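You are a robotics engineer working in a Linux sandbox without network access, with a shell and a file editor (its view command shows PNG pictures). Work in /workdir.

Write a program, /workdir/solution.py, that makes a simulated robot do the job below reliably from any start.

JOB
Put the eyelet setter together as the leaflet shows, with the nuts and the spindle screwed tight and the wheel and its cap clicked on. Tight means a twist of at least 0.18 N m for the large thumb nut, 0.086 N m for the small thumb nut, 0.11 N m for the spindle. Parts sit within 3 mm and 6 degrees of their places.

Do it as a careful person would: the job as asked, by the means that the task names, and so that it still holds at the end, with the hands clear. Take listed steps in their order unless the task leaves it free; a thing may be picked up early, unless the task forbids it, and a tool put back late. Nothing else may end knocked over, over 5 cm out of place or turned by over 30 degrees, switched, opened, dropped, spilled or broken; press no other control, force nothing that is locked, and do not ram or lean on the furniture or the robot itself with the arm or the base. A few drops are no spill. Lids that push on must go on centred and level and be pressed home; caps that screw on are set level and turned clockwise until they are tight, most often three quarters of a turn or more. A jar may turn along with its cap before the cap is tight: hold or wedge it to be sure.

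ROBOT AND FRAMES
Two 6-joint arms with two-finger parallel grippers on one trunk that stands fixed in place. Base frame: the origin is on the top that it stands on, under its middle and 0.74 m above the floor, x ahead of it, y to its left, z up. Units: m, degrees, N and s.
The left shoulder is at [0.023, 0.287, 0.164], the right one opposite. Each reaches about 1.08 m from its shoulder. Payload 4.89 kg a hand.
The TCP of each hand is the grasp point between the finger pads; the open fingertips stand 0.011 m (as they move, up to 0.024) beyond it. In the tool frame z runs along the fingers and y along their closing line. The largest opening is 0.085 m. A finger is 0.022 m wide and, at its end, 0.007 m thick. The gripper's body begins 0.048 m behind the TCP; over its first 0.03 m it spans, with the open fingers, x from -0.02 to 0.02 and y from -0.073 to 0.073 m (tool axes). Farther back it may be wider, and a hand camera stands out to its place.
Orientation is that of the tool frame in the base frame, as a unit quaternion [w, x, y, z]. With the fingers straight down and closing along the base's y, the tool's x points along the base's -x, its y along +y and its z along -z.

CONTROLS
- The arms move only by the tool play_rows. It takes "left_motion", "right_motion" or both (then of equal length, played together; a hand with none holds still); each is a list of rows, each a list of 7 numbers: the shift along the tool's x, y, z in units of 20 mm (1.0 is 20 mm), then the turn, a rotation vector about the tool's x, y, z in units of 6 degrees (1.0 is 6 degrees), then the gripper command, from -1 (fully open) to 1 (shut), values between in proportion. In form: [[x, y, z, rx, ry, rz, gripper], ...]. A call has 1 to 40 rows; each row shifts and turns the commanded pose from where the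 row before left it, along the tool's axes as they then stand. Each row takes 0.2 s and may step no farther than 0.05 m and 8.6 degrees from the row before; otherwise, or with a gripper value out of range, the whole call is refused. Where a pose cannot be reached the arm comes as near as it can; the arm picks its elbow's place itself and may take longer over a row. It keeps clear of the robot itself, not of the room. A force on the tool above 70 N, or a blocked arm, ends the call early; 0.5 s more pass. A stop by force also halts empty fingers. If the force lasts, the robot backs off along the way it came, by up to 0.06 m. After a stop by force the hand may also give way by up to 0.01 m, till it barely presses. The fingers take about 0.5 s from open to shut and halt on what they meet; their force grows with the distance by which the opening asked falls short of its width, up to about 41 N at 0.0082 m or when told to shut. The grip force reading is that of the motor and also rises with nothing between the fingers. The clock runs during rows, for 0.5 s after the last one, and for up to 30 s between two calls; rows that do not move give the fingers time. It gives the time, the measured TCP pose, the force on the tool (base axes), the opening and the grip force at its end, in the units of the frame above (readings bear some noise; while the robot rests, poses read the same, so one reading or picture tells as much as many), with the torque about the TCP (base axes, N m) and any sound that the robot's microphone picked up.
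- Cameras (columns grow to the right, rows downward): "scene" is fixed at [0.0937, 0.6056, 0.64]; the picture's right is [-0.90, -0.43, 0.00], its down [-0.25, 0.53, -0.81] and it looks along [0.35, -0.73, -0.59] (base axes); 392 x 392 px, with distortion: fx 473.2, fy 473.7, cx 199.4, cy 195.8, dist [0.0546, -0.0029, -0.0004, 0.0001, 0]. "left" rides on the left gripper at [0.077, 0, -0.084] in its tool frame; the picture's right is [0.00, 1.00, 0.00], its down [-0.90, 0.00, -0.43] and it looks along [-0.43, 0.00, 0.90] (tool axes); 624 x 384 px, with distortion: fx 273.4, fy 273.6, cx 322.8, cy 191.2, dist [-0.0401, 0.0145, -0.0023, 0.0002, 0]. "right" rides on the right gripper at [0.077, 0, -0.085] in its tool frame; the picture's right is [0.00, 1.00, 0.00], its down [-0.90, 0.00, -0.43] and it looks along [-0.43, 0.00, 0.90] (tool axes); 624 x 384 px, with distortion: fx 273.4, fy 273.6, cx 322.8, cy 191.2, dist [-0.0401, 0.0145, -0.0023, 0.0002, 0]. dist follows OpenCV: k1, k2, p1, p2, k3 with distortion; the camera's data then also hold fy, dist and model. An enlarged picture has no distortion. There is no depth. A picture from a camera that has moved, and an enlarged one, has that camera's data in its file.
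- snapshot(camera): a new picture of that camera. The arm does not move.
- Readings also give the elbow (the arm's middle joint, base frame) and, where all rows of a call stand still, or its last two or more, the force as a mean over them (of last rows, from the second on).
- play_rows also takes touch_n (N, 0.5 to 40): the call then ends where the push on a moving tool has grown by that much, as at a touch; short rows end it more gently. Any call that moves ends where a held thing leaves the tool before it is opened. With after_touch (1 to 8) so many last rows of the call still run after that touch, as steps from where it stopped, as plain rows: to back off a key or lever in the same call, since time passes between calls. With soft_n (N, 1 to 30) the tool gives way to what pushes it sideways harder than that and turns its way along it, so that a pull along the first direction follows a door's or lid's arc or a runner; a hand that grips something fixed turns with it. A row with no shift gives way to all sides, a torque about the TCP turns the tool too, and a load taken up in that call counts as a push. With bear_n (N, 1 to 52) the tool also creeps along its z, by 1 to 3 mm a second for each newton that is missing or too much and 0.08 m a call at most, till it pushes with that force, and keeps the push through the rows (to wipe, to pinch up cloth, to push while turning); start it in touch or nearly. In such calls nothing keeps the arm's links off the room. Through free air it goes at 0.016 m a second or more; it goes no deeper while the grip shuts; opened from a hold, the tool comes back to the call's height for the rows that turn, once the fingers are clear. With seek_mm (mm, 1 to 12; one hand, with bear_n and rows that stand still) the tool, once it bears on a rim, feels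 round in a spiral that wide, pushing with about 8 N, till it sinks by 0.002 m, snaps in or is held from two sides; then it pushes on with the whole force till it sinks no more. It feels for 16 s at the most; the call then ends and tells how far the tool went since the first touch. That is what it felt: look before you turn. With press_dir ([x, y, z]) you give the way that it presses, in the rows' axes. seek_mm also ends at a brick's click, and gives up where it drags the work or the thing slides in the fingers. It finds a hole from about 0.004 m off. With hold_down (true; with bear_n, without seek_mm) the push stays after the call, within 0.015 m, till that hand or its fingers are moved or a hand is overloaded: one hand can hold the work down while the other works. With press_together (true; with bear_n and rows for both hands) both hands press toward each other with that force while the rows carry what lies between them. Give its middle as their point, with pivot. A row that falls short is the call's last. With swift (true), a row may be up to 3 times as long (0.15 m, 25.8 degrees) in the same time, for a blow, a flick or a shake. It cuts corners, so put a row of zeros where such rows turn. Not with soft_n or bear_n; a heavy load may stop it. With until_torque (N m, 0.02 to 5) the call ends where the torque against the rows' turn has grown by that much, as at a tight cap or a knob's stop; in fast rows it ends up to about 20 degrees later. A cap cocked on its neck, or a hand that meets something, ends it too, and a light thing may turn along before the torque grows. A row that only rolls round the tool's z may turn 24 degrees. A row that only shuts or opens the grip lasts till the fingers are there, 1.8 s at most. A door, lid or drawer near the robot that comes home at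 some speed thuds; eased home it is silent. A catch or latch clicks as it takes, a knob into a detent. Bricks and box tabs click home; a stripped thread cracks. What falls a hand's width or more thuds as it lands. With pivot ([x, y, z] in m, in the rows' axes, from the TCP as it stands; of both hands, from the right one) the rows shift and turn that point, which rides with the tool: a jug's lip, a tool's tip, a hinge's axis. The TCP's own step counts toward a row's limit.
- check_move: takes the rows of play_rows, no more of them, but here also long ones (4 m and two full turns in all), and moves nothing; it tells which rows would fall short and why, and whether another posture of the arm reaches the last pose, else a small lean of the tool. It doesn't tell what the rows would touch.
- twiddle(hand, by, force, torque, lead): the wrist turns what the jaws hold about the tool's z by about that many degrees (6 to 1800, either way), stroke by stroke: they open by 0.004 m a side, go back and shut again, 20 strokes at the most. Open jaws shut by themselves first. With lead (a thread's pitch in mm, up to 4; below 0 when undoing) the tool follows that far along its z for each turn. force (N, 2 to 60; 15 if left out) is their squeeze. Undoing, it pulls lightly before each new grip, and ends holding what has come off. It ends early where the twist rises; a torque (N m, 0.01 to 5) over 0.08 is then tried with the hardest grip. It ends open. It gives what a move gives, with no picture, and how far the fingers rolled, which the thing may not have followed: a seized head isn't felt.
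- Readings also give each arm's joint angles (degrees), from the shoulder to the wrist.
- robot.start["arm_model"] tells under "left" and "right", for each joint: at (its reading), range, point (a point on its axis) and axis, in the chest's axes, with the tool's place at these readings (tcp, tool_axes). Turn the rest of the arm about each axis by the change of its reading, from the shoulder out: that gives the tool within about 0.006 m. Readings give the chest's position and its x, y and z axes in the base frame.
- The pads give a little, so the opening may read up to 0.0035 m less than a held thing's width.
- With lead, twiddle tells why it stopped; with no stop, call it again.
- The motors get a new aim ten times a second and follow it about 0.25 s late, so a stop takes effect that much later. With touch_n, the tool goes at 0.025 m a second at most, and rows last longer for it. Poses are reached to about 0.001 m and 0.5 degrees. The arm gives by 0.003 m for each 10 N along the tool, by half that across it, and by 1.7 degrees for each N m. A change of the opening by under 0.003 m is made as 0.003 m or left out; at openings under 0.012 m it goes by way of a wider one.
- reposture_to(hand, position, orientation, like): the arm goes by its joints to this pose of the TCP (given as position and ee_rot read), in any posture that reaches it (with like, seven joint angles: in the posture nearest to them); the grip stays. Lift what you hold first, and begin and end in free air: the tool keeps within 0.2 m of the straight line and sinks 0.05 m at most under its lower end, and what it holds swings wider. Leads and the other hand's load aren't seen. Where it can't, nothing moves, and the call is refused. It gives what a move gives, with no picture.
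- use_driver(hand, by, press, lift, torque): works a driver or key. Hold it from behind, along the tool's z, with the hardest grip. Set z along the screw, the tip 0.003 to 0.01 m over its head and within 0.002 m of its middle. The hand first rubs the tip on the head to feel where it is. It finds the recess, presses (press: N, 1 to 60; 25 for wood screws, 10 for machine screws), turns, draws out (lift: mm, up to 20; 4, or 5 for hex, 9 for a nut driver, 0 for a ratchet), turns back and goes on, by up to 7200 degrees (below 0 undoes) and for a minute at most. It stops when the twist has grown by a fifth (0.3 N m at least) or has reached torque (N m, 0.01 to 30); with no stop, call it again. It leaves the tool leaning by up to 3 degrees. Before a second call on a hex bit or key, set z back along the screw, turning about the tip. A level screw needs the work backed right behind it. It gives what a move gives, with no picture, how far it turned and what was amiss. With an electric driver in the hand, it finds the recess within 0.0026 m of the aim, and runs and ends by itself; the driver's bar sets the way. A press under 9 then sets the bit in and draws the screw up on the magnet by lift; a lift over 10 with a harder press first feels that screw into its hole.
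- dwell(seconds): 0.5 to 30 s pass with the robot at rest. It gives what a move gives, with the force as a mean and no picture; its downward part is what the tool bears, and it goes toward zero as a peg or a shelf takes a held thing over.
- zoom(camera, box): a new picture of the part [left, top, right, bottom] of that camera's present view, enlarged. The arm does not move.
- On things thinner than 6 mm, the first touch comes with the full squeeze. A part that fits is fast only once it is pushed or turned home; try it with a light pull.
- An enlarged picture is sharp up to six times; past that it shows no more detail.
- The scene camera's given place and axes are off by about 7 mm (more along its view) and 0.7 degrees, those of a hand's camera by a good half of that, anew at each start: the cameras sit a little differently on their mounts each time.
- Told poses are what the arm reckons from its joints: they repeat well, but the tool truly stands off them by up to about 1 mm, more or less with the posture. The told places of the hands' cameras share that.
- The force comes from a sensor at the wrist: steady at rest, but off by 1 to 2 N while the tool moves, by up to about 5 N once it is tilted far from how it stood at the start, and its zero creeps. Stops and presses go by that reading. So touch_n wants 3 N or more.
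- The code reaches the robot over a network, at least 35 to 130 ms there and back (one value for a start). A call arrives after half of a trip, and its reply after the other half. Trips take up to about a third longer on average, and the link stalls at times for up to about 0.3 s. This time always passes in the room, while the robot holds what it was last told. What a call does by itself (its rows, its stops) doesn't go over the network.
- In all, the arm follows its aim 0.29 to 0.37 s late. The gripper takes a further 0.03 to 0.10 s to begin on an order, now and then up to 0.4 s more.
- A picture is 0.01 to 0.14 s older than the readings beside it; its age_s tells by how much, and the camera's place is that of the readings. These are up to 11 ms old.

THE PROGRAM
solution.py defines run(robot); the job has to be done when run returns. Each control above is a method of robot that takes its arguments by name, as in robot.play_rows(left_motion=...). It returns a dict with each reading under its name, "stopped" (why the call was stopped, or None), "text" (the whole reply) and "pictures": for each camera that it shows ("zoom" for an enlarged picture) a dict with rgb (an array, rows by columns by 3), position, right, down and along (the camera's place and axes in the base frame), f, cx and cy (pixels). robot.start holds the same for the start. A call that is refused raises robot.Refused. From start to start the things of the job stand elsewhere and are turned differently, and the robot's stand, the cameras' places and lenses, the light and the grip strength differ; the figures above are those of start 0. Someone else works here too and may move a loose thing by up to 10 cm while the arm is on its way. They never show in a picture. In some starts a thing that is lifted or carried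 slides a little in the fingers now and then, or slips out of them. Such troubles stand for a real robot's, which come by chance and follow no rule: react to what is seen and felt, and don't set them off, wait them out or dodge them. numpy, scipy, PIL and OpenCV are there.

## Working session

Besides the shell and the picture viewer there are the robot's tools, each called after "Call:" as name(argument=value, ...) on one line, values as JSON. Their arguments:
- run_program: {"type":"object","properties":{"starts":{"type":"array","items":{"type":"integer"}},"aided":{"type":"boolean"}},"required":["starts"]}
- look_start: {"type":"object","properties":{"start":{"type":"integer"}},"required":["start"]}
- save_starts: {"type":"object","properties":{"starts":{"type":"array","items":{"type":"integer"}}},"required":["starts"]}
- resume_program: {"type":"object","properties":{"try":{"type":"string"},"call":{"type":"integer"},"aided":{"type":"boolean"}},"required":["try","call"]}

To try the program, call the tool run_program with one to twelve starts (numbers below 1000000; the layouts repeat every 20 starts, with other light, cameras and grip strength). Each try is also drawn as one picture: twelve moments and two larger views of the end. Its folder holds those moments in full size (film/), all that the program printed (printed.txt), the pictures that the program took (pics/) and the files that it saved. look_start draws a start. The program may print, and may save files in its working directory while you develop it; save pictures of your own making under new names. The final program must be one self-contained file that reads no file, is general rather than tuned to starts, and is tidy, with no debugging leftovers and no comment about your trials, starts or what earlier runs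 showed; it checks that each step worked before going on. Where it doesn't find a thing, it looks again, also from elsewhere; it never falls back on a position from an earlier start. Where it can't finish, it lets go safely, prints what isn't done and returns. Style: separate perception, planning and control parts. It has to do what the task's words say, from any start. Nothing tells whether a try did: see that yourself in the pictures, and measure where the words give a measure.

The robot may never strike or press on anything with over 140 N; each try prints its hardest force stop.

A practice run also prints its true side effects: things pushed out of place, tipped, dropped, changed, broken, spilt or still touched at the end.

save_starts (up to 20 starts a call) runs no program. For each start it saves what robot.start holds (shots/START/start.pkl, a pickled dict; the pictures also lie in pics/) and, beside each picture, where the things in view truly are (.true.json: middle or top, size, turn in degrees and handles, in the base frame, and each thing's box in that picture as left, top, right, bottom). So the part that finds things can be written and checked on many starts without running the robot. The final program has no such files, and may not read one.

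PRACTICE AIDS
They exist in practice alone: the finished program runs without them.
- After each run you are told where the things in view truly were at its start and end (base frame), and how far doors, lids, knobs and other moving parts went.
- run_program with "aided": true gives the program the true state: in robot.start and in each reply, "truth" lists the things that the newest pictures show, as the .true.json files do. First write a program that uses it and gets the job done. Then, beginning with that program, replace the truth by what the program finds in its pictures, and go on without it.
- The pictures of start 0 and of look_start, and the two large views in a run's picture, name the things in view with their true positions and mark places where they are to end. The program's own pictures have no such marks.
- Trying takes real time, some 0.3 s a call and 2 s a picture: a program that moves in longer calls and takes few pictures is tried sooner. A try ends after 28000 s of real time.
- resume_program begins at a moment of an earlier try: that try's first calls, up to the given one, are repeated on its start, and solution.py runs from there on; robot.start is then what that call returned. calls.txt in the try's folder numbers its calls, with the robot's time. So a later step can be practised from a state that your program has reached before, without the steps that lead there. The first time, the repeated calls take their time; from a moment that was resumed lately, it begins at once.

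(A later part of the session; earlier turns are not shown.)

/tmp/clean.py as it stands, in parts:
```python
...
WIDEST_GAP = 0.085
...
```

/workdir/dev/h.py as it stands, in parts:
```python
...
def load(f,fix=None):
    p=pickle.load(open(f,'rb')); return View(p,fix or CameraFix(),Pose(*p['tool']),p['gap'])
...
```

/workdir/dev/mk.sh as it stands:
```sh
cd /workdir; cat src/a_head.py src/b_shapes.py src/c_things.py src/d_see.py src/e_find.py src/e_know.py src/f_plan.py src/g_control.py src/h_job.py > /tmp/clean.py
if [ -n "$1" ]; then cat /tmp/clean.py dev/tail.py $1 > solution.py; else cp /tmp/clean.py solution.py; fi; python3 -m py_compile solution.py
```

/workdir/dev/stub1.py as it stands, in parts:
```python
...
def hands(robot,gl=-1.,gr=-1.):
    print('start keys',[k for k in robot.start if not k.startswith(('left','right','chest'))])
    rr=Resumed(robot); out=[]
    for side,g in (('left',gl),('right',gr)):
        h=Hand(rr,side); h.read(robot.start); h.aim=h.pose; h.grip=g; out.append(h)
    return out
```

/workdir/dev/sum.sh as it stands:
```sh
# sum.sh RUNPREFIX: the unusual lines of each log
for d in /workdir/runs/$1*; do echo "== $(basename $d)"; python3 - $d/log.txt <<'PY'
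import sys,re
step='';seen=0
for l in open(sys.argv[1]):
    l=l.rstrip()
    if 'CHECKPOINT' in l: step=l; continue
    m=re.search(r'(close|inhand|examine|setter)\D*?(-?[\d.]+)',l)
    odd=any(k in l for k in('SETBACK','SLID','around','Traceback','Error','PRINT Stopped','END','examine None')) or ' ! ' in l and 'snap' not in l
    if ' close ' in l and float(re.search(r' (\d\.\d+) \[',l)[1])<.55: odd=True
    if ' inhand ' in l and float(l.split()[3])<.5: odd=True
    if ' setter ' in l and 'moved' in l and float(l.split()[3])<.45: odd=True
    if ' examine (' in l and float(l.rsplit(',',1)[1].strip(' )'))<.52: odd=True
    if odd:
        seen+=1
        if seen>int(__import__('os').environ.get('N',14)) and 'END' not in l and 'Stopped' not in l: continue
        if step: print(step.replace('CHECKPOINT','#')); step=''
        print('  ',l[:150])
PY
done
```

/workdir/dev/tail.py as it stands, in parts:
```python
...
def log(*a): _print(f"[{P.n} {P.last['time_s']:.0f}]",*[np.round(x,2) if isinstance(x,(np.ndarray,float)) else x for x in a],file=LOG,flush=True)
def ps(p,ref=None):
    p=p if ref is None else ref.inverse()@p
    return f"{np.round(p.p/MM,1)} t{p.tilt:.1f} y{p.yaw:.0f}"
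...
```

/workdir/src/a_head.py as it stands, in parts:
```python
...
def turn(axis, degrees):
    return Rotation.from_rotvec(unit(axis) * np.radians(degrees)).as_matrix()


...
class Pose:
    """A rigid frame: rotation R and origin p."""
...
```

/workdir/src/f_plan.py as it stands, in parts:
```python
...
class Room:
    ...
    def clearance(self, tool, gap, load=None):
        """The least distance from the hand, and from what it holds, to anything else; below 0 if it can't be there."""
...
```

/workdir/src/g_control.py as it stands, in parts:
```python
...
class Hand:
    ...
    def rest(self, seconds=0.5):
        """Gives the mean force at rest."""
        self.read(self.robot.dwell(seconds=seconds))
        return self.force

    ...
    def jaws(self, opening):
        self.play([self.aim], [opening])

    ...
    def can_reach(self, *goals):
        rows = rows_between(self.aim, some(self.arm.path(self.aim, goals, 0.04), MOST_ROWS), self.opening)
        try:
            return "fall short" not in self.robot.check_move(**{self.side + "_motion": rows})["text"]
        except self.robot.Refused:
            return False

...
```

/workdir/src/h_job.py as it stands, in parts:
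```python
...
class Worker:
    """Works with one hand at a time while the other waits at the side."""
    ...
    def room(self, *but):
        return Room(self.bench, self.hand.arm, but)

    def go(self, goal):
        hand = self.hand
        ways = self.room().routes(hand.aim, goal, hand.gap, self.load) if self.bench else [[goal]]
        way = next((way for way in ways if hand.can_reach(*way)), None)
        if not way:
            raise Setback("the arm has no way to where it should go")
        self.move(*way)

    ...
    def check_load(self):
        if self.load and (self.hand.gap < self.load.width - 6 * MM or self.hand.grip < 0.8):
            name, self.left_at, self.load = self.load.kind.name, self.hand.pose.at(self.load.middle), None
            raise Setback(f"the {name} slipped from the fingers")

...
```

Call:
resume_program(try="043_start85", call=250)

```text
start 85: the program ran to its end; ended at 563 s after 110 calls; force stops 0; side effects: none; picture: runs/044_start85/film.png
truly, at the start (base frame, m): lower die middle [0.48, 0.145, 0.037], turned -90.0 degrees; cloth fence middle [0.26, -0.029, 0.016], turned 88.0 degrees; return spring middle [0.456, -0.112, 0.029], turned -12.0 degrees; buffer middle [0.289, 0.131, 0.015], turned 162.0 degrees; return spring middle [0.377, -0.106, 0.029], turned -70.0 degrees; buffer middle [0.335, -0.125, 0.015], turned -90.0 degrees; ram plate middle [0.344, 0.254, 0.016], turned -33.0 degrees; top punch middle [0.4, -0.235, 0.028], turned -112.0 degrees; yoke middle [0.31, -0.205, 0.016], turned 3.0 degrees; large thumb nut middle [0.216, 0.237, 0.016], turned 176.0 degrees; large thumb nut middle [0.265, -0.125, 0.016], turned 90.0 degrees; small thumb nut middle [0.498, 0.327,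 0.016], turned -69.0 degrees; spindle middle [0.287, -0.275, 0.022], turned 51.0 degrees; hand wheel middle [0.581, 0.28, 0.02], turned 30.0 degrees; hub cap middle [0.364, -0.303, 0.015], turned -68.0 degrees; leaflet middle [0.634, 0.01, 0.142], turned -90.0 degrees
truly, at the end (base frame, m): lower die middle [0.368, 0.01, 0.031], turned -120.0 degrees; cloth fence middle [0.416, 0.011, 0.038], turned -90.0 degrees; return spring middle [0.367, 0.058, 0.051], turned 62.0 degrees; buffer middle [0.289, 0.131, 0.015], turned 162.0 degrees; return spring middle [0.367, -0.038, 0.051], turned 28.0 degrees; buffer middle [0.335, -0.125, 0.015], turned -90.0 degrees; ram plate middle [0.368, 0.009, 0.078], turned -90.0 degrees; top punch middle [0.4, -0.235, 0.028], turned -112.0 degrees; yoke middle [0.31, -0.205, 0.016], turned 3.0 degrees; large thumb nut middle [0.216, 0.237, 0.016], turned 176.0 degrees; large thumb nut middle [0.265, -0.125, 0.016], turned 90.0 degrees; small thumb nut middle [0.416, -0.01, 0.052], turned 5.0 degrees; spindle middle [0.278, -0.268, 0.022], turned 140.0 degrees; hand wheel middle [0.581, 0.28, 0.02], turned 30.0 degrees; hub cap middle [0.364, -0.303, 0.015], turned -68.0 degrees; setter base middle [0.38, 0.01, 0.071], turned -90.0 degrees
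```

```bash
cd /workdir; sed -n '1,/CHECKPOINT 5/p' runs/044_start85/log.txt | cut -c1-170; grep CHECKPOINT runs/043_start8[489]/log.txt | grep " [0-9] \| 10 " | cut -c6- | awk '{printf "%s %s; ", $1,$4}'
```

```text
[250 392] CHECKPOINT 4 return spring
[254 395]  close return spring 0.7 [ 407.4 -194.2   19.1] t90.1 y-62 moved [-1.04 -0.65 -0.  ]
[259 418]   feel False r [  39.  -220.6   29.2] aim[-0.2  0.3  0.2] roll3 F[-0.2  0.5  0.2] T[-0.04 -0.05  0.04] gap0.0/29.4
[261 422]   nudge r [  29.2 -185.1   29.9] aim[-0.1  0.5 -0.5] roll-2 F[-0.2  0.6 -0.2] T[-0.1  -0.04  0.04] gap0.0/29.2
[262 423]  shoved return spring [-10.35  38.64   0.  ] r [  28.5 -185.4   69.2] aim[0.4 0.7 0.2] roll-2 F[-0.7  0.5 -0.5] T[-0.06 -0.07  0.02] gap0.0/28.7
[266 426]  close return spring 0.73 [ 397.9 -159.8   19.1] t90.1 y-64 moved [ 0.98 -0.5  -0.01]
[272 436]   feel False r [  12.6 -151.7   25.1] aim[-0.1  0.3  0.4] roll84 F[-0.2 -0.2  0.3] T[ 0.01 -0.05  0.01] gap40.8/0.1
[274 438]  jaws 0.76 off [-0.64  0.33 -0.  ]
[275 439]  picked r [  12.7 -151.6   45.6] aim[-0.2  0.2 -0.1] roll84 F[-0.2  0.2 -0.6] T[-0.01 -0.04 -0.02] gap20.5/38.7 lean 0.11
[275 439]  set_down [ 415.  -168.3   19.3] t90.1 y-104 mat
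[278 441]  inhand 0.66
[279 445]   feel True r [  43.5 -161.6   25.2] aim[-0.4  0.4  0. ] roll46 F[0.2 0.  0.3] T[-0.01 -0.01  0.01] gap20.5/38.6
[285 450]  close return spring 0.6 [ 414.8 -168.8   19.2] t90.1 y-104 moved [-0.27 -0.49 -0.01]
[291 458]   feel False r [  45.8 -154.6   27.6] aim[0.4 0.4 0.1] roll-144 F[ 0.1  1.2 -0.1] T[-0.16  0.04  0.07] gap29.2/0.0
[293 459]  jaws 0.91 off [-0.5   0.5   0.01]
[294 461]  picked r [  46.  -154.5   47.7] aim[ 0.1  0.2 -0. ] roll-144 F[-0.2  1.2 -1.3] T[-0.23  0.03  0.08] gap20.5/39.1 lean 31.61
[294 461]  set_down [ 409.7 -149.6    9. ] t0.0 y6 mat
[297 469]  inhand 0.63
[298 474]   feel True r [  12.3 -162.1   28.6] aim[-0.  -0.1  0. ] roll152 F[1.2 0.5 0.4] T[-0.01  0.06 -0.03] gap20.5/38.9
[301 476]    cannot reach
[302 476]    cannot reach
[308 490]  close return spring 0.67 [ 409.8 -150.     9. ] t0.0 y6 moved [ 0.08 -0.46 -0.  ]
[313 496]   feel False l [  30.4 -160.8   53.8] aim[-0.6 -0.   0.2] roll-7 F[0.  0.1 0.2] T[ 0.   -0.01  0.03] gap41.3/0.0
[315 497]  jaws 0.69 off [ 0.17 -0.36  0.01]
[316 499]  picked l [  30.1 -160.6   73.9] aim[-0.2 -0.2  0. ] roll-7 F[ 0.1  0.2 -0.9] T[-0.02  0.01  0.05] gap20.8/38.6 lean 0.26
[319 501]  setter 0.71 moved [-0.46 -1.28] 0.02
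[321 503]  inhand 0.69
[324 514]   feel False l [-11.5 -47.6  77.6] aim[-0.4 -0.5  0.3] roll-3 F[ 0.5  0.  -0.2] T[-0.03  0.04  0.04] gap20.8/38.4
[330 519]  setter 0.63 moved [ 0.05 -0.  ] 0.05
[330 519]  examine (array([-0.5,  0.1, -0. ]), 0.65)
[330 519] CHECKPOINT 5 ram plate
043_start84/log.txt:[62 0; 043_start84/log.txt:[87 1; 043_start84/log.txt:[114 2; 043_start84/log.txt:[187 3; 043_start84/log.txt:[215 4; 043_start84/log.txt:[243 5; 043_start84/log.txt:[270 6; 043_start84/log.txt:[297 7; 043_start84/log.txt:[322 8; 043_start84/log.txt:[347 9; 043_start84/log.txt:[372 10; 043_start88/log.txt:[62 0; 043_start88/log.txt:[87 1; 043_start88/log.txt:[114 2; 043_start88/log.txt:[191 3; 043_start88/log.txt:[229 4; 043_start88/log.txt:[261 5; 043_start88/log.txt:[293 6; 043_start88/log.txt:[320 7; 043_start88/log.txt:[387 8; 043_start88/log.txt:[476 9; 043_start88/log.txt:[506 10; 043_start89/log.txt:[62 0; 043_start89/log.txt:[87 1; 043_start89/log.txt:[114 2; 043_start89/log.txt:[181 3; 043_start89/log.txt:[209 4; 043_start89/log.txt:[237 5; 043_start89/log.txt:[283 6; 043_start89/log.txt:[312 7; 043_start89/log.txt:[339 8; 043_start89/log.txt:[366 9; 043_start89/log.txt:[400 10; 
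```

```bash
cd /workdir && cat > dev/chaos.py <<'E'
_fetch=Worker.fetch; DROPPED=set(); RNG=[]
def _chaos(w,kind):
    _fetch(w,kind)
    if not RNG: RNG.append(np.random.default_rng(int(abs(w.bench.base.pose.p[0]*1e7+w.hands[0].fix.pose.p[0]*1e9))))
    rng=RNG[0]; i=len(w.bench.fitted); h=w.hand
    if i in DROPPED: return
    DROPPED.add(i)
    if rng.random()>.45: return
    for _ in range(30):
        p=h.aim.p+rng.uniform(0,.7)*(w.bench.base.pose.p-h.aim.p); p[2]=rng.uniform(.07,.15)
        axis=h.aim.R[:,1] if kind.round or rng.random()<.4 else h.aim.R[:,0]
        pose=Pose(p,turn(axis,rng.choice([-1,1])*rng.uniform(15,60))@h.aim.R)
        if w.room().clearance(pose,h.gap,w.load)>.02 and h.can_reach(Pose([*h.aim.p[:2],.2],h.aim.R),Pose([*p[:2],.2],pose.R),pose): break
    else: return
    w.go(pose); log('CHAOS drop',kind.name,ps(h.pose@w.load.pose)); h.jaws(min(h.gap+.02,WIDEST_GAP)); h.rest(1.0); w.check_load()
Worker.fetch=_chaos
E
sed -i "s/('SETBACK','SLID'/('CHAOS','shoved','SETBACK','SLID'/" dev/sum.sh; cp -r src dev/src_045; sh dev/mk.sh dev/chaos.py
```

```text
(no output)
```

Call:
run_program(starts=[64,65,66,67,68,69,70,71])

```text
start 64: the program ran to its end; ended at 689 s after 397 calls; force stops 0; side effects: none; picture: runs/045_start64/film.png
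truly, at the start (base frame, m): lower die middle [0.48, 0.095, 0.037], turned -90.0 degrees; cloth fence middle [0.274, -0.006, 0.016], turned -93.0 degrees; buffer middle [0.434, -0.152, 0.015], turned 167.0 degrees; return spring middle [0.51, -0.024, 0.029], turned 136.0 degrees; ram plate middle [0.363, 0.226, 0.016], turned -96.0 degrees; top punch middle [0.512, -0.096, 0.028], turned -115.0 degrees; yoke middle [0.292, -0.3, 0.016], turned -159.0 degrees; spindle middle [0.486, 0.024, 0.022], turned 150.0 degrees; hand wheel middle [0.45, 0.249, 0.02], turned -93.0 degrees; hub cap middle [0.504, -0.139, 0.015], turned 99.0 degrees; leaflet middle [0.634, -0.04, 0.142], turned -90.0 degrees; blue project board middle [0.47, -0.04, 0.019], turned -90.0 degrees; setter base middle [0.38, -0.04, 0.071], turned -90.0 degrees
truly, at the end (base frame, m): lower die middle [0.48, 0.095, 0.037], turned -90.0 degrees; cloth fence middle [0.316, -0.039, 0.016], turned -90.0 degrees; buffer middle [0.434, -0.152, 0.015], turned 167.0 degrees; return spring middle [0.51, -0.024, 0.029], turned 136.0 degrees; buffer middle [0.261, -0.113, 0.015], turned 135.0 degrees; ram plate middle [0.363, 0.226, 0.016], turned -96.0 degrees; top punch middle [0.512, -0.096, 0.028], turned -115.0 degrees; yoke middle [0.292, -0.3, 0.016], turned -159.0 degrees; large thumb nut middle [0.318, -0.189, 0.016], turned 140.0 degrees; spindle middle [0.481, 0.014, 0.022], turned -120.0 degrees; hand wheel middle [0.45, 0.249, 0.02], turned -93.0 degrees; hub cap middle [0.504, -0.139, 0.015], turned 99.0 degrees
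Stopped, since the cloth fence can't be taken. Not fitted: cloth fence, lower die, small thumb nut, return spring, return spring, ram plate, buffer, buffer, top punch, yoke, large thumb nut, large thumb nut, spindle, hand wheel, hub cap.

start 65: the program ran to its end; ended at 1489 s after 1057 calls; force stops 0; side effects: none; picture: runs/045_start65/film.png
truly, at the start (base frame, m): lower die middle [0.48, 0.145, 0.037], turned -90.0 degrees; cloth fence middle [0.26, -0.029, 0.016], turned 88.0 degrees; return spring middle [0.456, -0.112, 0.029], turned -12.0 degrees; buffer middle [0.289, 0.131, 0.015], turned 162.0 degrees; return spring middle [0.377, -0.106, 0.029], turned -70.0 degrees; buffer middle [0.335, -0.125, 0.015], turned -90.0 degrees; ram plate middle [0.344, 0.254, 0.016], turned -33.0 degrees; top punch middle [0.4, -0.235, 0.028], turned -112.0 degrees; yoke middle [0.31, -0.205, 0.016], turned 3.0 degrees; large thumb nut middle [0.216, 0.237, 0.016], turned 176.0 degrees; large thumb nut middle [0.265, -0.125, 0.016], turned 90.0 degrees; small thumb nut middle [0.498, 0.327, 0.016], turned -69.0 degrees; spindle middle [0.287, -0.275, 0.022], turned 51.0 degrees; hand wheel middle [0.581, 0.28, 0.02], turned 30.0 degrees; hub cap middle [0.364, -0.303, 0.015], turned -68.0 degrees; leaflet middle [0.634, 0.01, 0.142], turned -90.0 degrees
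truly, at the end (base frame, m): lower die middle [0.369, 0.011, 0.031], turned -120.0 degrees; cloth fence middle [0.417, 0.01, 0.038], turned -90.0 degrees; return spring middle [0.368, -0.038, 0.051], turned 50.0 degrees; ram plate middle [0.369, 0.01, 0.078], turned -90.0 degrees; yoke middle [0.368, 0.011, 0.113], turned 90.0 degrees; large thumb nut middle [0.369, -0.038, 0.127], turned -111.0 degrees; large thumb nut middle [0.369, 0.058, 0.127], turned -27.0 degrees; small thumb nut middle [0.417, -0.01, 0.052], turned 58.0 degrees; hand wheel middle [0.368, 0.011, 0.151], turned -90.0 degrees; hub cap middle [0.368, 0.011, 0.162], turned -23.0 degrees
The eyelet setter is put together.

start 66: the program ran to its end; ended at 1073 s after 668 calls; force stops 0; side effects: none; picture: runs/045_start66/film.png
truly, at the start (base frame, m): lower die middle [0.48, 0.245, 0.037], turned -90.0 degrees; cloth fence middle [0.217, 0.078, 0.016], turned -85.0 degrees; return spring middle [0.465, 0.029, 0.029], turned -128.0 degrees; buffer middle [0.487, 0.395, 0.015], turned 72.0 degrees; return spring middle [0.404, -0.149, 0.029], turned 59.0 degrees; buffer middle [0.285, 0.04, 0.015], turned 143.0 degrees; ram plate middle [0.303, 0.376, 0.016], turned 63.0 degrees; top punch middle [0.415, -0.067, 0.028], turned -26.0 degrees; yoke middle [0.347, -0.176, 0.016], turned -88.0 degrees; large thumb nut middle [0.154, 0.211, 0.007], turned 5.0 degrees; large thumb nut middle [0.265, -0.025, 0.016], turned 90.0 degrees; small thumb nut middle [0.319, 0.255, 0.016], turned -122.0 degrees; spindle middle [0.451, -0.033, 0.022], turned -40.0 degrees; hand wheel middle [0.561, 0.388, 0.02], turned -90.0 degrees; hub cap middle [0.503, -0.137, 0.015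], turned -35.0 degrees; leaflet middle [0.634, 0.11, 0.142], turned -90.0 degrees
truly, at the end (base frame, m): lower die middle [0.368, 0.11, 0.031], turned -135.0 degrees; cloth fence middle [0.416, 0.11, 0.038], turned -90.0 degrees; return spring middle [0.368, 0.159, 0.051], turned -98.0 degrees; buffer middle [0.487, 0.395, 0.015], turned 71.0 degrees; return spring middle [0.368, 0.063, 0.051], turned 89.0 degrees; buffer middle [0.315, 0.054, 0.02], turned -122.0 degrees; ram plate middle [0.368, 0.111, 0.078], turned -90.0 degrees; top punch middle [0.415, -0.067, 0.028], turned -26.0 degrees; yoke middle [0.347, -0.176, 0.016], turned -88.0 degrees; large thumb nut middle [0.154, 0.211, 0.007], turned 5.0 degrees; large thumb nut middle [0.265, -0.025, 0.016], turned 90.0 degrees; spindle middle [0.444, -0.041, 0.022], turned -130.0 degrees; hand wheel middle [0.561, 0.388, 0.02], turned -90.0 degrees; hub cap middle [0.503, -0.137, 0.015], turned -36.0 degrees
Stopped, since the buffer can't be taken. Not fitted: buffer, buffer, top punch, yoke, large thumb nut, large thumb nut, spindle, hand wheel, hub cap.

start 67: the program ran to its end; ended at 1779 s after 1282 calls; force stops 0; side effects: none; picture: runs/045_start67/film.png
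truly, at the start (base frame, m): lower die middle [0.48, 0.195, 0.037], turned -90.0 degrees; cloth fence middle [0.222, 0.012, 0.016], turned -106.0 degrees; return spring middle [0.224, 0.316, 0.029], turned 3.0 degrees; buffer middle [0.292, 0.22, 0.015], turned 47.0 degrees; return spring middle [0.491, -0.001, 0.029], turned 104.0 degrees; buffer middle [0.29, 0.006, 0.015], turned 45.0 degrees; ram plate middle [0.411, 0.34, 0.016], turned 99.0 degrees; top punch middle [0.491, -0.193, 0.028], turned -148.0 degrees; yoke middle [0.3, -0.184, 0.016], turned -19.0 degrees; large thumb nut middle [0.162, 0.26, 0.007], turned -163.0 degrees; large thumb nut middle [0.265, -0.075, 0.016], turned 90.0 degrees; small thumb nut middle [0.31, 0.319, 0.016], turned 83.0 degrees; spindle middle [0.44, -0.229, 0.022], turned 67.0 degrees; hand wheel middle [0.508, 0.324, 0.02], turned 49.0 degrees; hub cap middle [0.42, -0.057, 0.015], turned -66.0 degrees; leaflet middle [0.634, 0.06, 0.142], turned -90.0 degrees
truly, at the end (base frame, m): lower die middle [0.37, 0.061, 0.031], turned -170.0 degrees; cloth fence middle [0.417, 0.06, 0.038], turned -90.0 degrees; buffer middle [0.369, 0.013, 0.091], turned 135.0 degrees; return spring middle [0.37, 0.109, 0.051], turned 95.0 degrees; buffer middle [0.369, 0.109, 0.091], turned 23.0 degrees; ram plate middle [0.369, 0.06, 0.078], turned -90.0 degrees; yoke middle [0.369, 0.061, 0.113], turned 90.0 degrees; large thumb nut middle [0.369, 0.012, 0.127], turned 38.0 degrees; large thumb nut middle [0.369, 0.108, 0.127], turned -118.0 degrees; small thumb nut middle [0.417, 0.04, 0.052], turned 144.0 degrees; hand wheel middle [0.369, 0.061, 0.151], turned 49.0 degrees; hub cap middle [0.433, 0.134, 0.037], turned -77.0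 degrees
Stopped, since the hub cap wasn't where the jaws closed. Not fitted: hub cap.

start 68: the program ran to its end; ended at 1314 s after 895 calls; force stops 0; side effects: none; picture: runs/045_start68/film.png
truly, at the start (base frame, m): lower die middle [0.48, 0.095, 0.037], turned -90.0 degrees; cloth fence middle [0.237, -0.085, 0.016], turned -1.0 degrees; return spring middle [0.291, 0.019, 0.029], turned -63.0 degrees; buffer middle [0.574, 0.238, 0.015], turned 91.0 degrees; return spring middle [0.476, -0.202, 0.029], turned 109.0 degrees; buffer middle [0.323, -0.152, 0.015], turned 109.0 degrees; ram plate middle [0.354, 0.272, 0.016], turned -94.0 degrees; top punch middle [0.534, -0.306, 0.028], turned -42.0 degrees; yoke middle [0.326, -0.265, 0.016], turned 172.0 degrees; large thumb nut middle [0.126, 0.123, 0.007], turned 175.0 degrees; large thumb nut middle [0.265, -0.175, 0.016], turned 90.0 degrees; small thumb nut middle [0.327, 0.124, 0.016], turned 50.0 degrees; spindle middle [0.306, -0.323, 0.022], turned 73.0 degrees; hand wheel middle [0.428, 0.253, 0.02], turned -147.0 degrees; hub cap middle [0.487, -0.283, 0.015], turned -163.0 degrees; leaflet middle [0.634, -0.04, 0.142], turned -90.0 degrees
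truly, at the end (base frame, m): lower die middle [0.366, -0.039, 0.031], turned -19.0 degrees; cloth fence middle [0.414, -0.039, 0.038], turned -91.0 degrees; return spring middle [0.367, 0.009, 0.051], turned -79.0 degrees; buffer middle [0.366, -0.088, 0.091], turned 77.0 degrees; return spring middle [0.367, -0.088, 0.051], turned 64.0 degrees; ram plate middle [0.367, -0.039, 0.078], turned 90.0 degrees; yoke middle [0.366, -0.04, 0.113], turned -90.0 degrees; large thumb nut middle [0.366, -0.088, 0.127], turned -17.0 degrees; large thumb nut middle [0.367, 0.008, 0.127], turned -120.0 degrees; small thumb nut middle [0.414, -0.06, 0.052], turned -73.0 degrees; hand wheel middle [0.366, -0.04, 0.151], turned -171.0 degrees; hub cap middle [0.366, -0.04, 0.162], turned -57.0 degrees
The eyelet setter is put together.

start 69: the program ran to its end; ended at 1488 s after 1060 calls; force stops 0; side effects: none; picture: runs/045_start69/film.png
truly, at the start (base frame, m): lower die middle [0.43, 0.095, 0.037], turned -90.0 degrees; cloth fence middle [0.197, -0.005, 0.016], turned -31.0 degrees; return spring middle [0.358, 0.272, 0.029], turned -136.0 degrees; buffer middle [0.447, 0.148, 0.015], turned -82.0 degrees; return spring middle [0.399, -0.334, 0.029], turned -179.0 degrees; buffer middle [0.26, -0.17, 0.015], turned 28.0 degrees; ram plate middle [0.192, 0.234, 0.016], turned 34.0 degrees; top punch middle [0.457, -0.18, 0.028], turned -63.0 degrees; yoke middle [0.278, -0.296, 0.016], turned -33.0 degrees; large thumb nut middle [0.096, 0.061, 0.007], turned -72.0 degrees; large thumb nut middle [0.215, -0.175, 0.016], turned 90.0 degrees; small thumb nut middle [0.334, 0.099, 0.016], turned -141.0 degrees; spindle middle [0.52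, -0.285, 0.022], turned -152.0 degrees; hand wheel middle [0.433, 0.222, 0.02], turned 161.0 degrees; hub cap middle [0.451, -0.31, 0.015], turned -89.0 degrees; leaflet middle [0.584, -0.04, 0.142], turned -90.0 degrees
truly, at the end (base frame, m): lower die middle [0.318, -0.041, 0.031], turned -105.0 degrees; cloth fence middle [0.366, -0.041, 0.038], turned -90.0 degrees; return spring middle [0.318, -0.088, 0.051], turned -180.0 degrees; buffer middle [0.318, -0.089, 0.091], turned 94.0 degrees; return spring middle [0.317, 0.008, 0.051], turned -121.0 degrees; ram plate middle [0.318, -0.041, 0.078], turned -90.0 degrees; yoke middle [0.318, -0.041, 0.113], turned 90.0 degrees; large thumb nut middle [0.318, -0.088, 0.127], turned 75.0 degrees; large thumb nut middle [0.318, 0.008, 0.127], turned -117.0 degrees; small thumb nut middle [0.366, -0.06, 0.052], turned -171.0 degrees; hand wheel middle [0.318, -0.041, 0.151], turned 131.0 degrees; hub cap middle [0.318, -0.041, 0.162], turned -30.0 degrees
The eyelet setter is put together.

start 70: the program ran to its end; ended at 1450 s after 1057 calls; force stops 0; side effects: none; picture: runs/045_start70/film.png
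truly, at the start (base frame, m): lower die middle [0.43, 0.145, 0.037], turned -90.0 degrees; cloth fence middle [0.132, -0.017, 0.009], turned 100.0 degrees; return spring middle [0.415, 0.293, 0.029], turned 159.0 degrees; buffer middle [0.328, -0.11, 0.015], turned -22.0 degrees; return spring middle [0.243, 0.035, 0.029], turned 60.0 degrees; buffer middle [0.285, -0.125, 0.015], turned -90.0 degrees; ram plate middle [0.26, 0.225, 0.016], turned -2.0 degrees; top punch middle [0.445, -0.047, 0.028], turned 30.0 degrees; yoke middle [0.257, -0.28, 0.016], turned 134.0 degrees; large thumb nut middle [0.062, 0.097, 0.007], turned 44.0 degrees; large thumb nut middle [0.244, -0.096, 0.016], turned 1.0 degrees; small thumb nut middle [0.375, 0.293, 0.016], turned -10.0 degrees; spindle middle [0.364, -0.283, 0.022], turned 131.0 degrees; hand wheel middle [0.252, 0.318, 0.02], turned 35.0 degrees; hub cap middle [0.455, -0.232, 0.015], turned 122.0 degrees; leaflet middle [0.584, 0.01, 0.142], turned -90.0 degrees
truly, at the end (base frame, m): lower die middle [0.317, 0.01, 0.031], turned -120.0 degrees; cloth fence middle [0.365, 0.01, 0.038], turned -90.0 degrees; return spring middle [0.317, -0.038, 0.051], turned 167.0 degrees; return spring middle [0.317, 0.058, 0.051], turned 74.0 degrees; ram plate middle [0.317, 0.01, 0.078], turned -90.0 degrees; top punch middle [0.317, 0.01, 0.078], turned 44.0 degrees; yoke middle [0.318, 0.01, 0.113], turned -90.0 degrees; large thumb nut middle [0.317, -0.038, 0.127], turned -156.0 degrees; large thumb nut middle [0.317, 0.058, 0.127], turned 45.0 degrees; small thumb nut middle [0.365, -0.01, 0.052], turned -86.0 degrees; hand wheel middle [0.318, 0.01, 0.151], turned -10.0 degrees; hub cap middle [0.318, 0.01, 0.162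], turned -148.0 degrees
The eyelet setter is put together.

start 71: the program ran to its end; ended at 1563 s after 1103 calls; force stops 0; side effects: none; picture: runs/045_start71/film.png
truly, at the start (base frame, m): lower die middle [0.43, 0.045, 0.037], turned -90.0 degrees; cloth fence middle [0.192, -0.059, 0.016], turned 142.0 degrees; return spring middle [0.353, 0.145, 0.029], turned -111.0 degrees; buffer middle [0.248, 0.189, 0.015], turned 126.0 degrees; return spring middle [0.484, -0.375, 0.029], turned 14.0 degrees; buffer middle [0.213, -0.224, 0.015], turned 163.0 degrees; ram plate middle [0.26, 0.125, 0.016], turned -2.0 degrees; top punch middle [0.24, -0.266, 0.028], turned 147.0 degrees; yoke middle [0.268, -0.374, 0.016], turned 38.0 degrees; large thumb nut middle [0.24, -0.165, 0.016], turned -64.0 degrees; small thumb nut middle [0.195, 0.183, 0.016], turned 169.0 degrees; spindle middle [0.426, -0.149, 0.022], turned 129.0 degrees; hand wheel middle [0.422, 0.165, 0.02], turned 11.0 degrees; hub cap middle [0.297, -0.264, 0.015], turned -133.0 degrees; leaflet middle [0.584, -0.09, 0.142], turned -90.0 degrees; blue project board middle [0.42, -0.09, 0.019], turned -90.0 degrees
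truly, at the end (base frame, m): lower die middle [0.319, -0.09, 0.031], turned -105.0 degrees; cloth fence middle [0.367, -0.09, 0.038], turned -89.0 degrees; return spring middle [0.319, -0.042, 0.051], turned -125.0 degrees; return spring middle [0.318, -0.138, 0.051], turned 60.0 degrees; buffer middle [0.318, -0.042, 0.091], turned 104.0 degrees; ram plate middle [0.319, -0.089, 0.078], turned -90.0 degrees; yoke middle [0.318, -0.09, 0.113], turned 90.0 degrees; large thumb nut middle [0.318, -0.138, 0.127], turned 94.0 degrees; large thumb nut middle [0.318, -0.042, 0.127], turned 82.0 degrees; small thumb nut middle [0.366, -0.11, 0.052], turned 84.0 degrees; spindle middle [0.318, -0.09, 0.126], turned 122.0 degrees; hand wheel middle [0.318, -0.09, 0.151], turned -16.0 degrees; hub cap middle [0.318, -0.09, 0.162], turned -103.0 degrees
The eyelet setter is put together.
```

```bash
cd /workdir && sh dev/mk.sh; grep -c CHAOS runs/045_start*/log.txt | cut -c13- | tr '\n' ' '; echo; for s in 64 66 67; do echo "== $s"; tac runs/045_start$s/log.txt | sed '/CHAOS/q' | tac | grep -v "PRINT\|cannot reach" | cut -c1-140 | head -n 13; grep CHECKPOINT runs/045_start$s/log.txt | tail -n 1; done
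```

```text
rt64/log.txt:1 rt65/log.txt:6 rt66/log.txt:3 rt67/log.txt:4 rt68/log.txt:4 rt69/log.txt:5 rt70/log.txt:6 rt71/log.txt:6 
== 64
[77 79] CHAOS drop cloth fence [312.5 -14.1  55.7] t29.2 y-93
[79 81] SETBACK the cloth fence slipped from the fingers
[93 94] search: missing [] holders 3 new [('fence', 0.88, 0)]
[93 94]  around ('[313.4 -14.4   9.2] t0.2 y-93', 0.88)
[97 98]  close cloth fence 0.87 [313.3 -14.4   9.2] t0.2 y-93 moved [-0.1   0.01 -0.01]
[102 109]   feel False r [-75.3  78.9  29.5] aim[-0.1  0.1 -0.1] roll-55 F[-0.9 -0.6  1.3] T[ 0.1  -0.04  0.01] gap0.0/22.3
[104 113]   nudge r [-75.1  51.2  28.9] aim[-0.2  0.8  0.5] roll-53 F[0.1 0.4 0. ] T[-0.08  0.03 -0.04] gap0.0/22.1
[105 114]  shoved cloth fence [ -0. -30.   0.] r [-75.3  51.4  69.8] aim[ 0.   0.5 -0.3] roll-53 F[-0.1 -0.1 -0.3] T[ 0.03 -0.01 -0.01] gap0
[109 116]  close cloth fence 0.88 [316.1 -39.    9.2] t0.3 y-90 moved [ 2.58  3.11 -0.02]
[113 122]  close cloth fence 0.89 [316.4 -39.1   9.2] t0.3 y-90 moved [ 0.35 -0.07 -0.02]
[119 136]  close cloth fence 0.73 [315.8 -38.9   9.2] t0.3 y-90 moved [-0.66  0.18 -0.02]
[125 151]  close cloth fence 0.89 [316.4 -39.1   9.2] t0.3 y-90 moved [ 0.65 -0.19 -0.01]
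[129 157]  close cloth fence 0.9 [316.3 -39.2   9.2] t0.3 y-90 moved [-0.13 -0.1  -0.01]
[62 50] CHECKPOINT 0 cloth fence
== 66
[358 504] CHAOS drop buffer [315.2  38.1 135.8] t59.7 y19
[359 505]    ! play_rows None {'heard': 'thud'}
[360 506] SETBACK the buffer slipped from the fingers
[374 520] search: missing [] holders 3 new [('buffer', 0.59, 89)]
[374 520]  around ('[309.1  58.1  19.9] t89.9 y-34', 0.59)
[378 524]  close buffer 0.66 [309.2  58.1  19.9] t89.8 y-34 moved [ 0.09 -0.01 -0.01]
[382 530]  close buffer 0.68 [309.2  58.1  19.8] t89.8 y-34 moved [ 0.07 -0.01 -0.01]
[386 536]  close buffer 0.66 [309.1  58.1  19.8] t89.8 y-34 moved [-0.12 -0.02 -0.01]
[392 550]  close buffer 0.63 [310.5  57.3  19.8] t89.8 y-34 moved [ 1.37 -0.77 -0.  ]
[398 564]  close buffer 0.66 [309.1  57.9  19.8] t89.8 y-34 moved [-1.38  0.62 -0.01]
[402 569]  close buffer 0.68 [309.2  57.9  19.8] t89.8 y-34 moved [ 0.12 -0.   -0.01]
[406 574]  close buffer 0.68 [309.2  57.9  19.8] t89.8 y-33 moved [-0.01  0.01 -0.  ]
[412 589]  close buffer 0.64 [310.5  57.2  19.8] t89.8 y-33 moved [ 1.31 -0.74 -0.  ]
[343 487] CHECKPOINT 6 buffer
== 67
[1166 1629] CHAOS drop hub cap [408.9 128.8 131.4] t55.3 y0
[1167 1630]    ! play_rows None {'heard': 'thud'}
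[1168 1632] SETBACK the hub cap slipped from the fingers
[1182 1645] search: missing [] holders 3 new [('cap', 0.58, 0)]
[1182 1645]  around ('[433.1 130.8  33.4] t0.2 y3', 0.58)
[1186 1649]  close hub cap 0.88 [433.7 131.6  45.4] t179.8 y3 moved [ 0.59  0.8  -0.02]
[1192 1657]   feel False l [66.9 72.1 49.6] aim[0.6 0.  0.1] roll-161 F[1.  1.1 1. ] T[-0.16  0.05  0.11] gap38.8/0.1
[1194 1658]  jaws 0.24 off [0.73 0.4  0.  ]
[1194 1658] SETBACK the hub cap wasn't where the jaws closed
[1200 1666]  close hub cap 0.71 [431.8 131.7  45.4] t179.8 y3 moved [-1.91  0.12 -0.02]
[1206 1676]   feel False l [65.3 71.9 49.1] aim[0.3 0.3 0.6] roll-161 F[0.9 0.8 1.1] T[-0.13  0.03  0.08] gap39.6/0.0
[1208 1677]  jaws 0.24 off [ 1.59 -0.31  0.  ]
[1208 1677] SETBACK the hub cap wasn't where the jaws closed
[1151 1612] CHECKPOINT 14 hub cap
```

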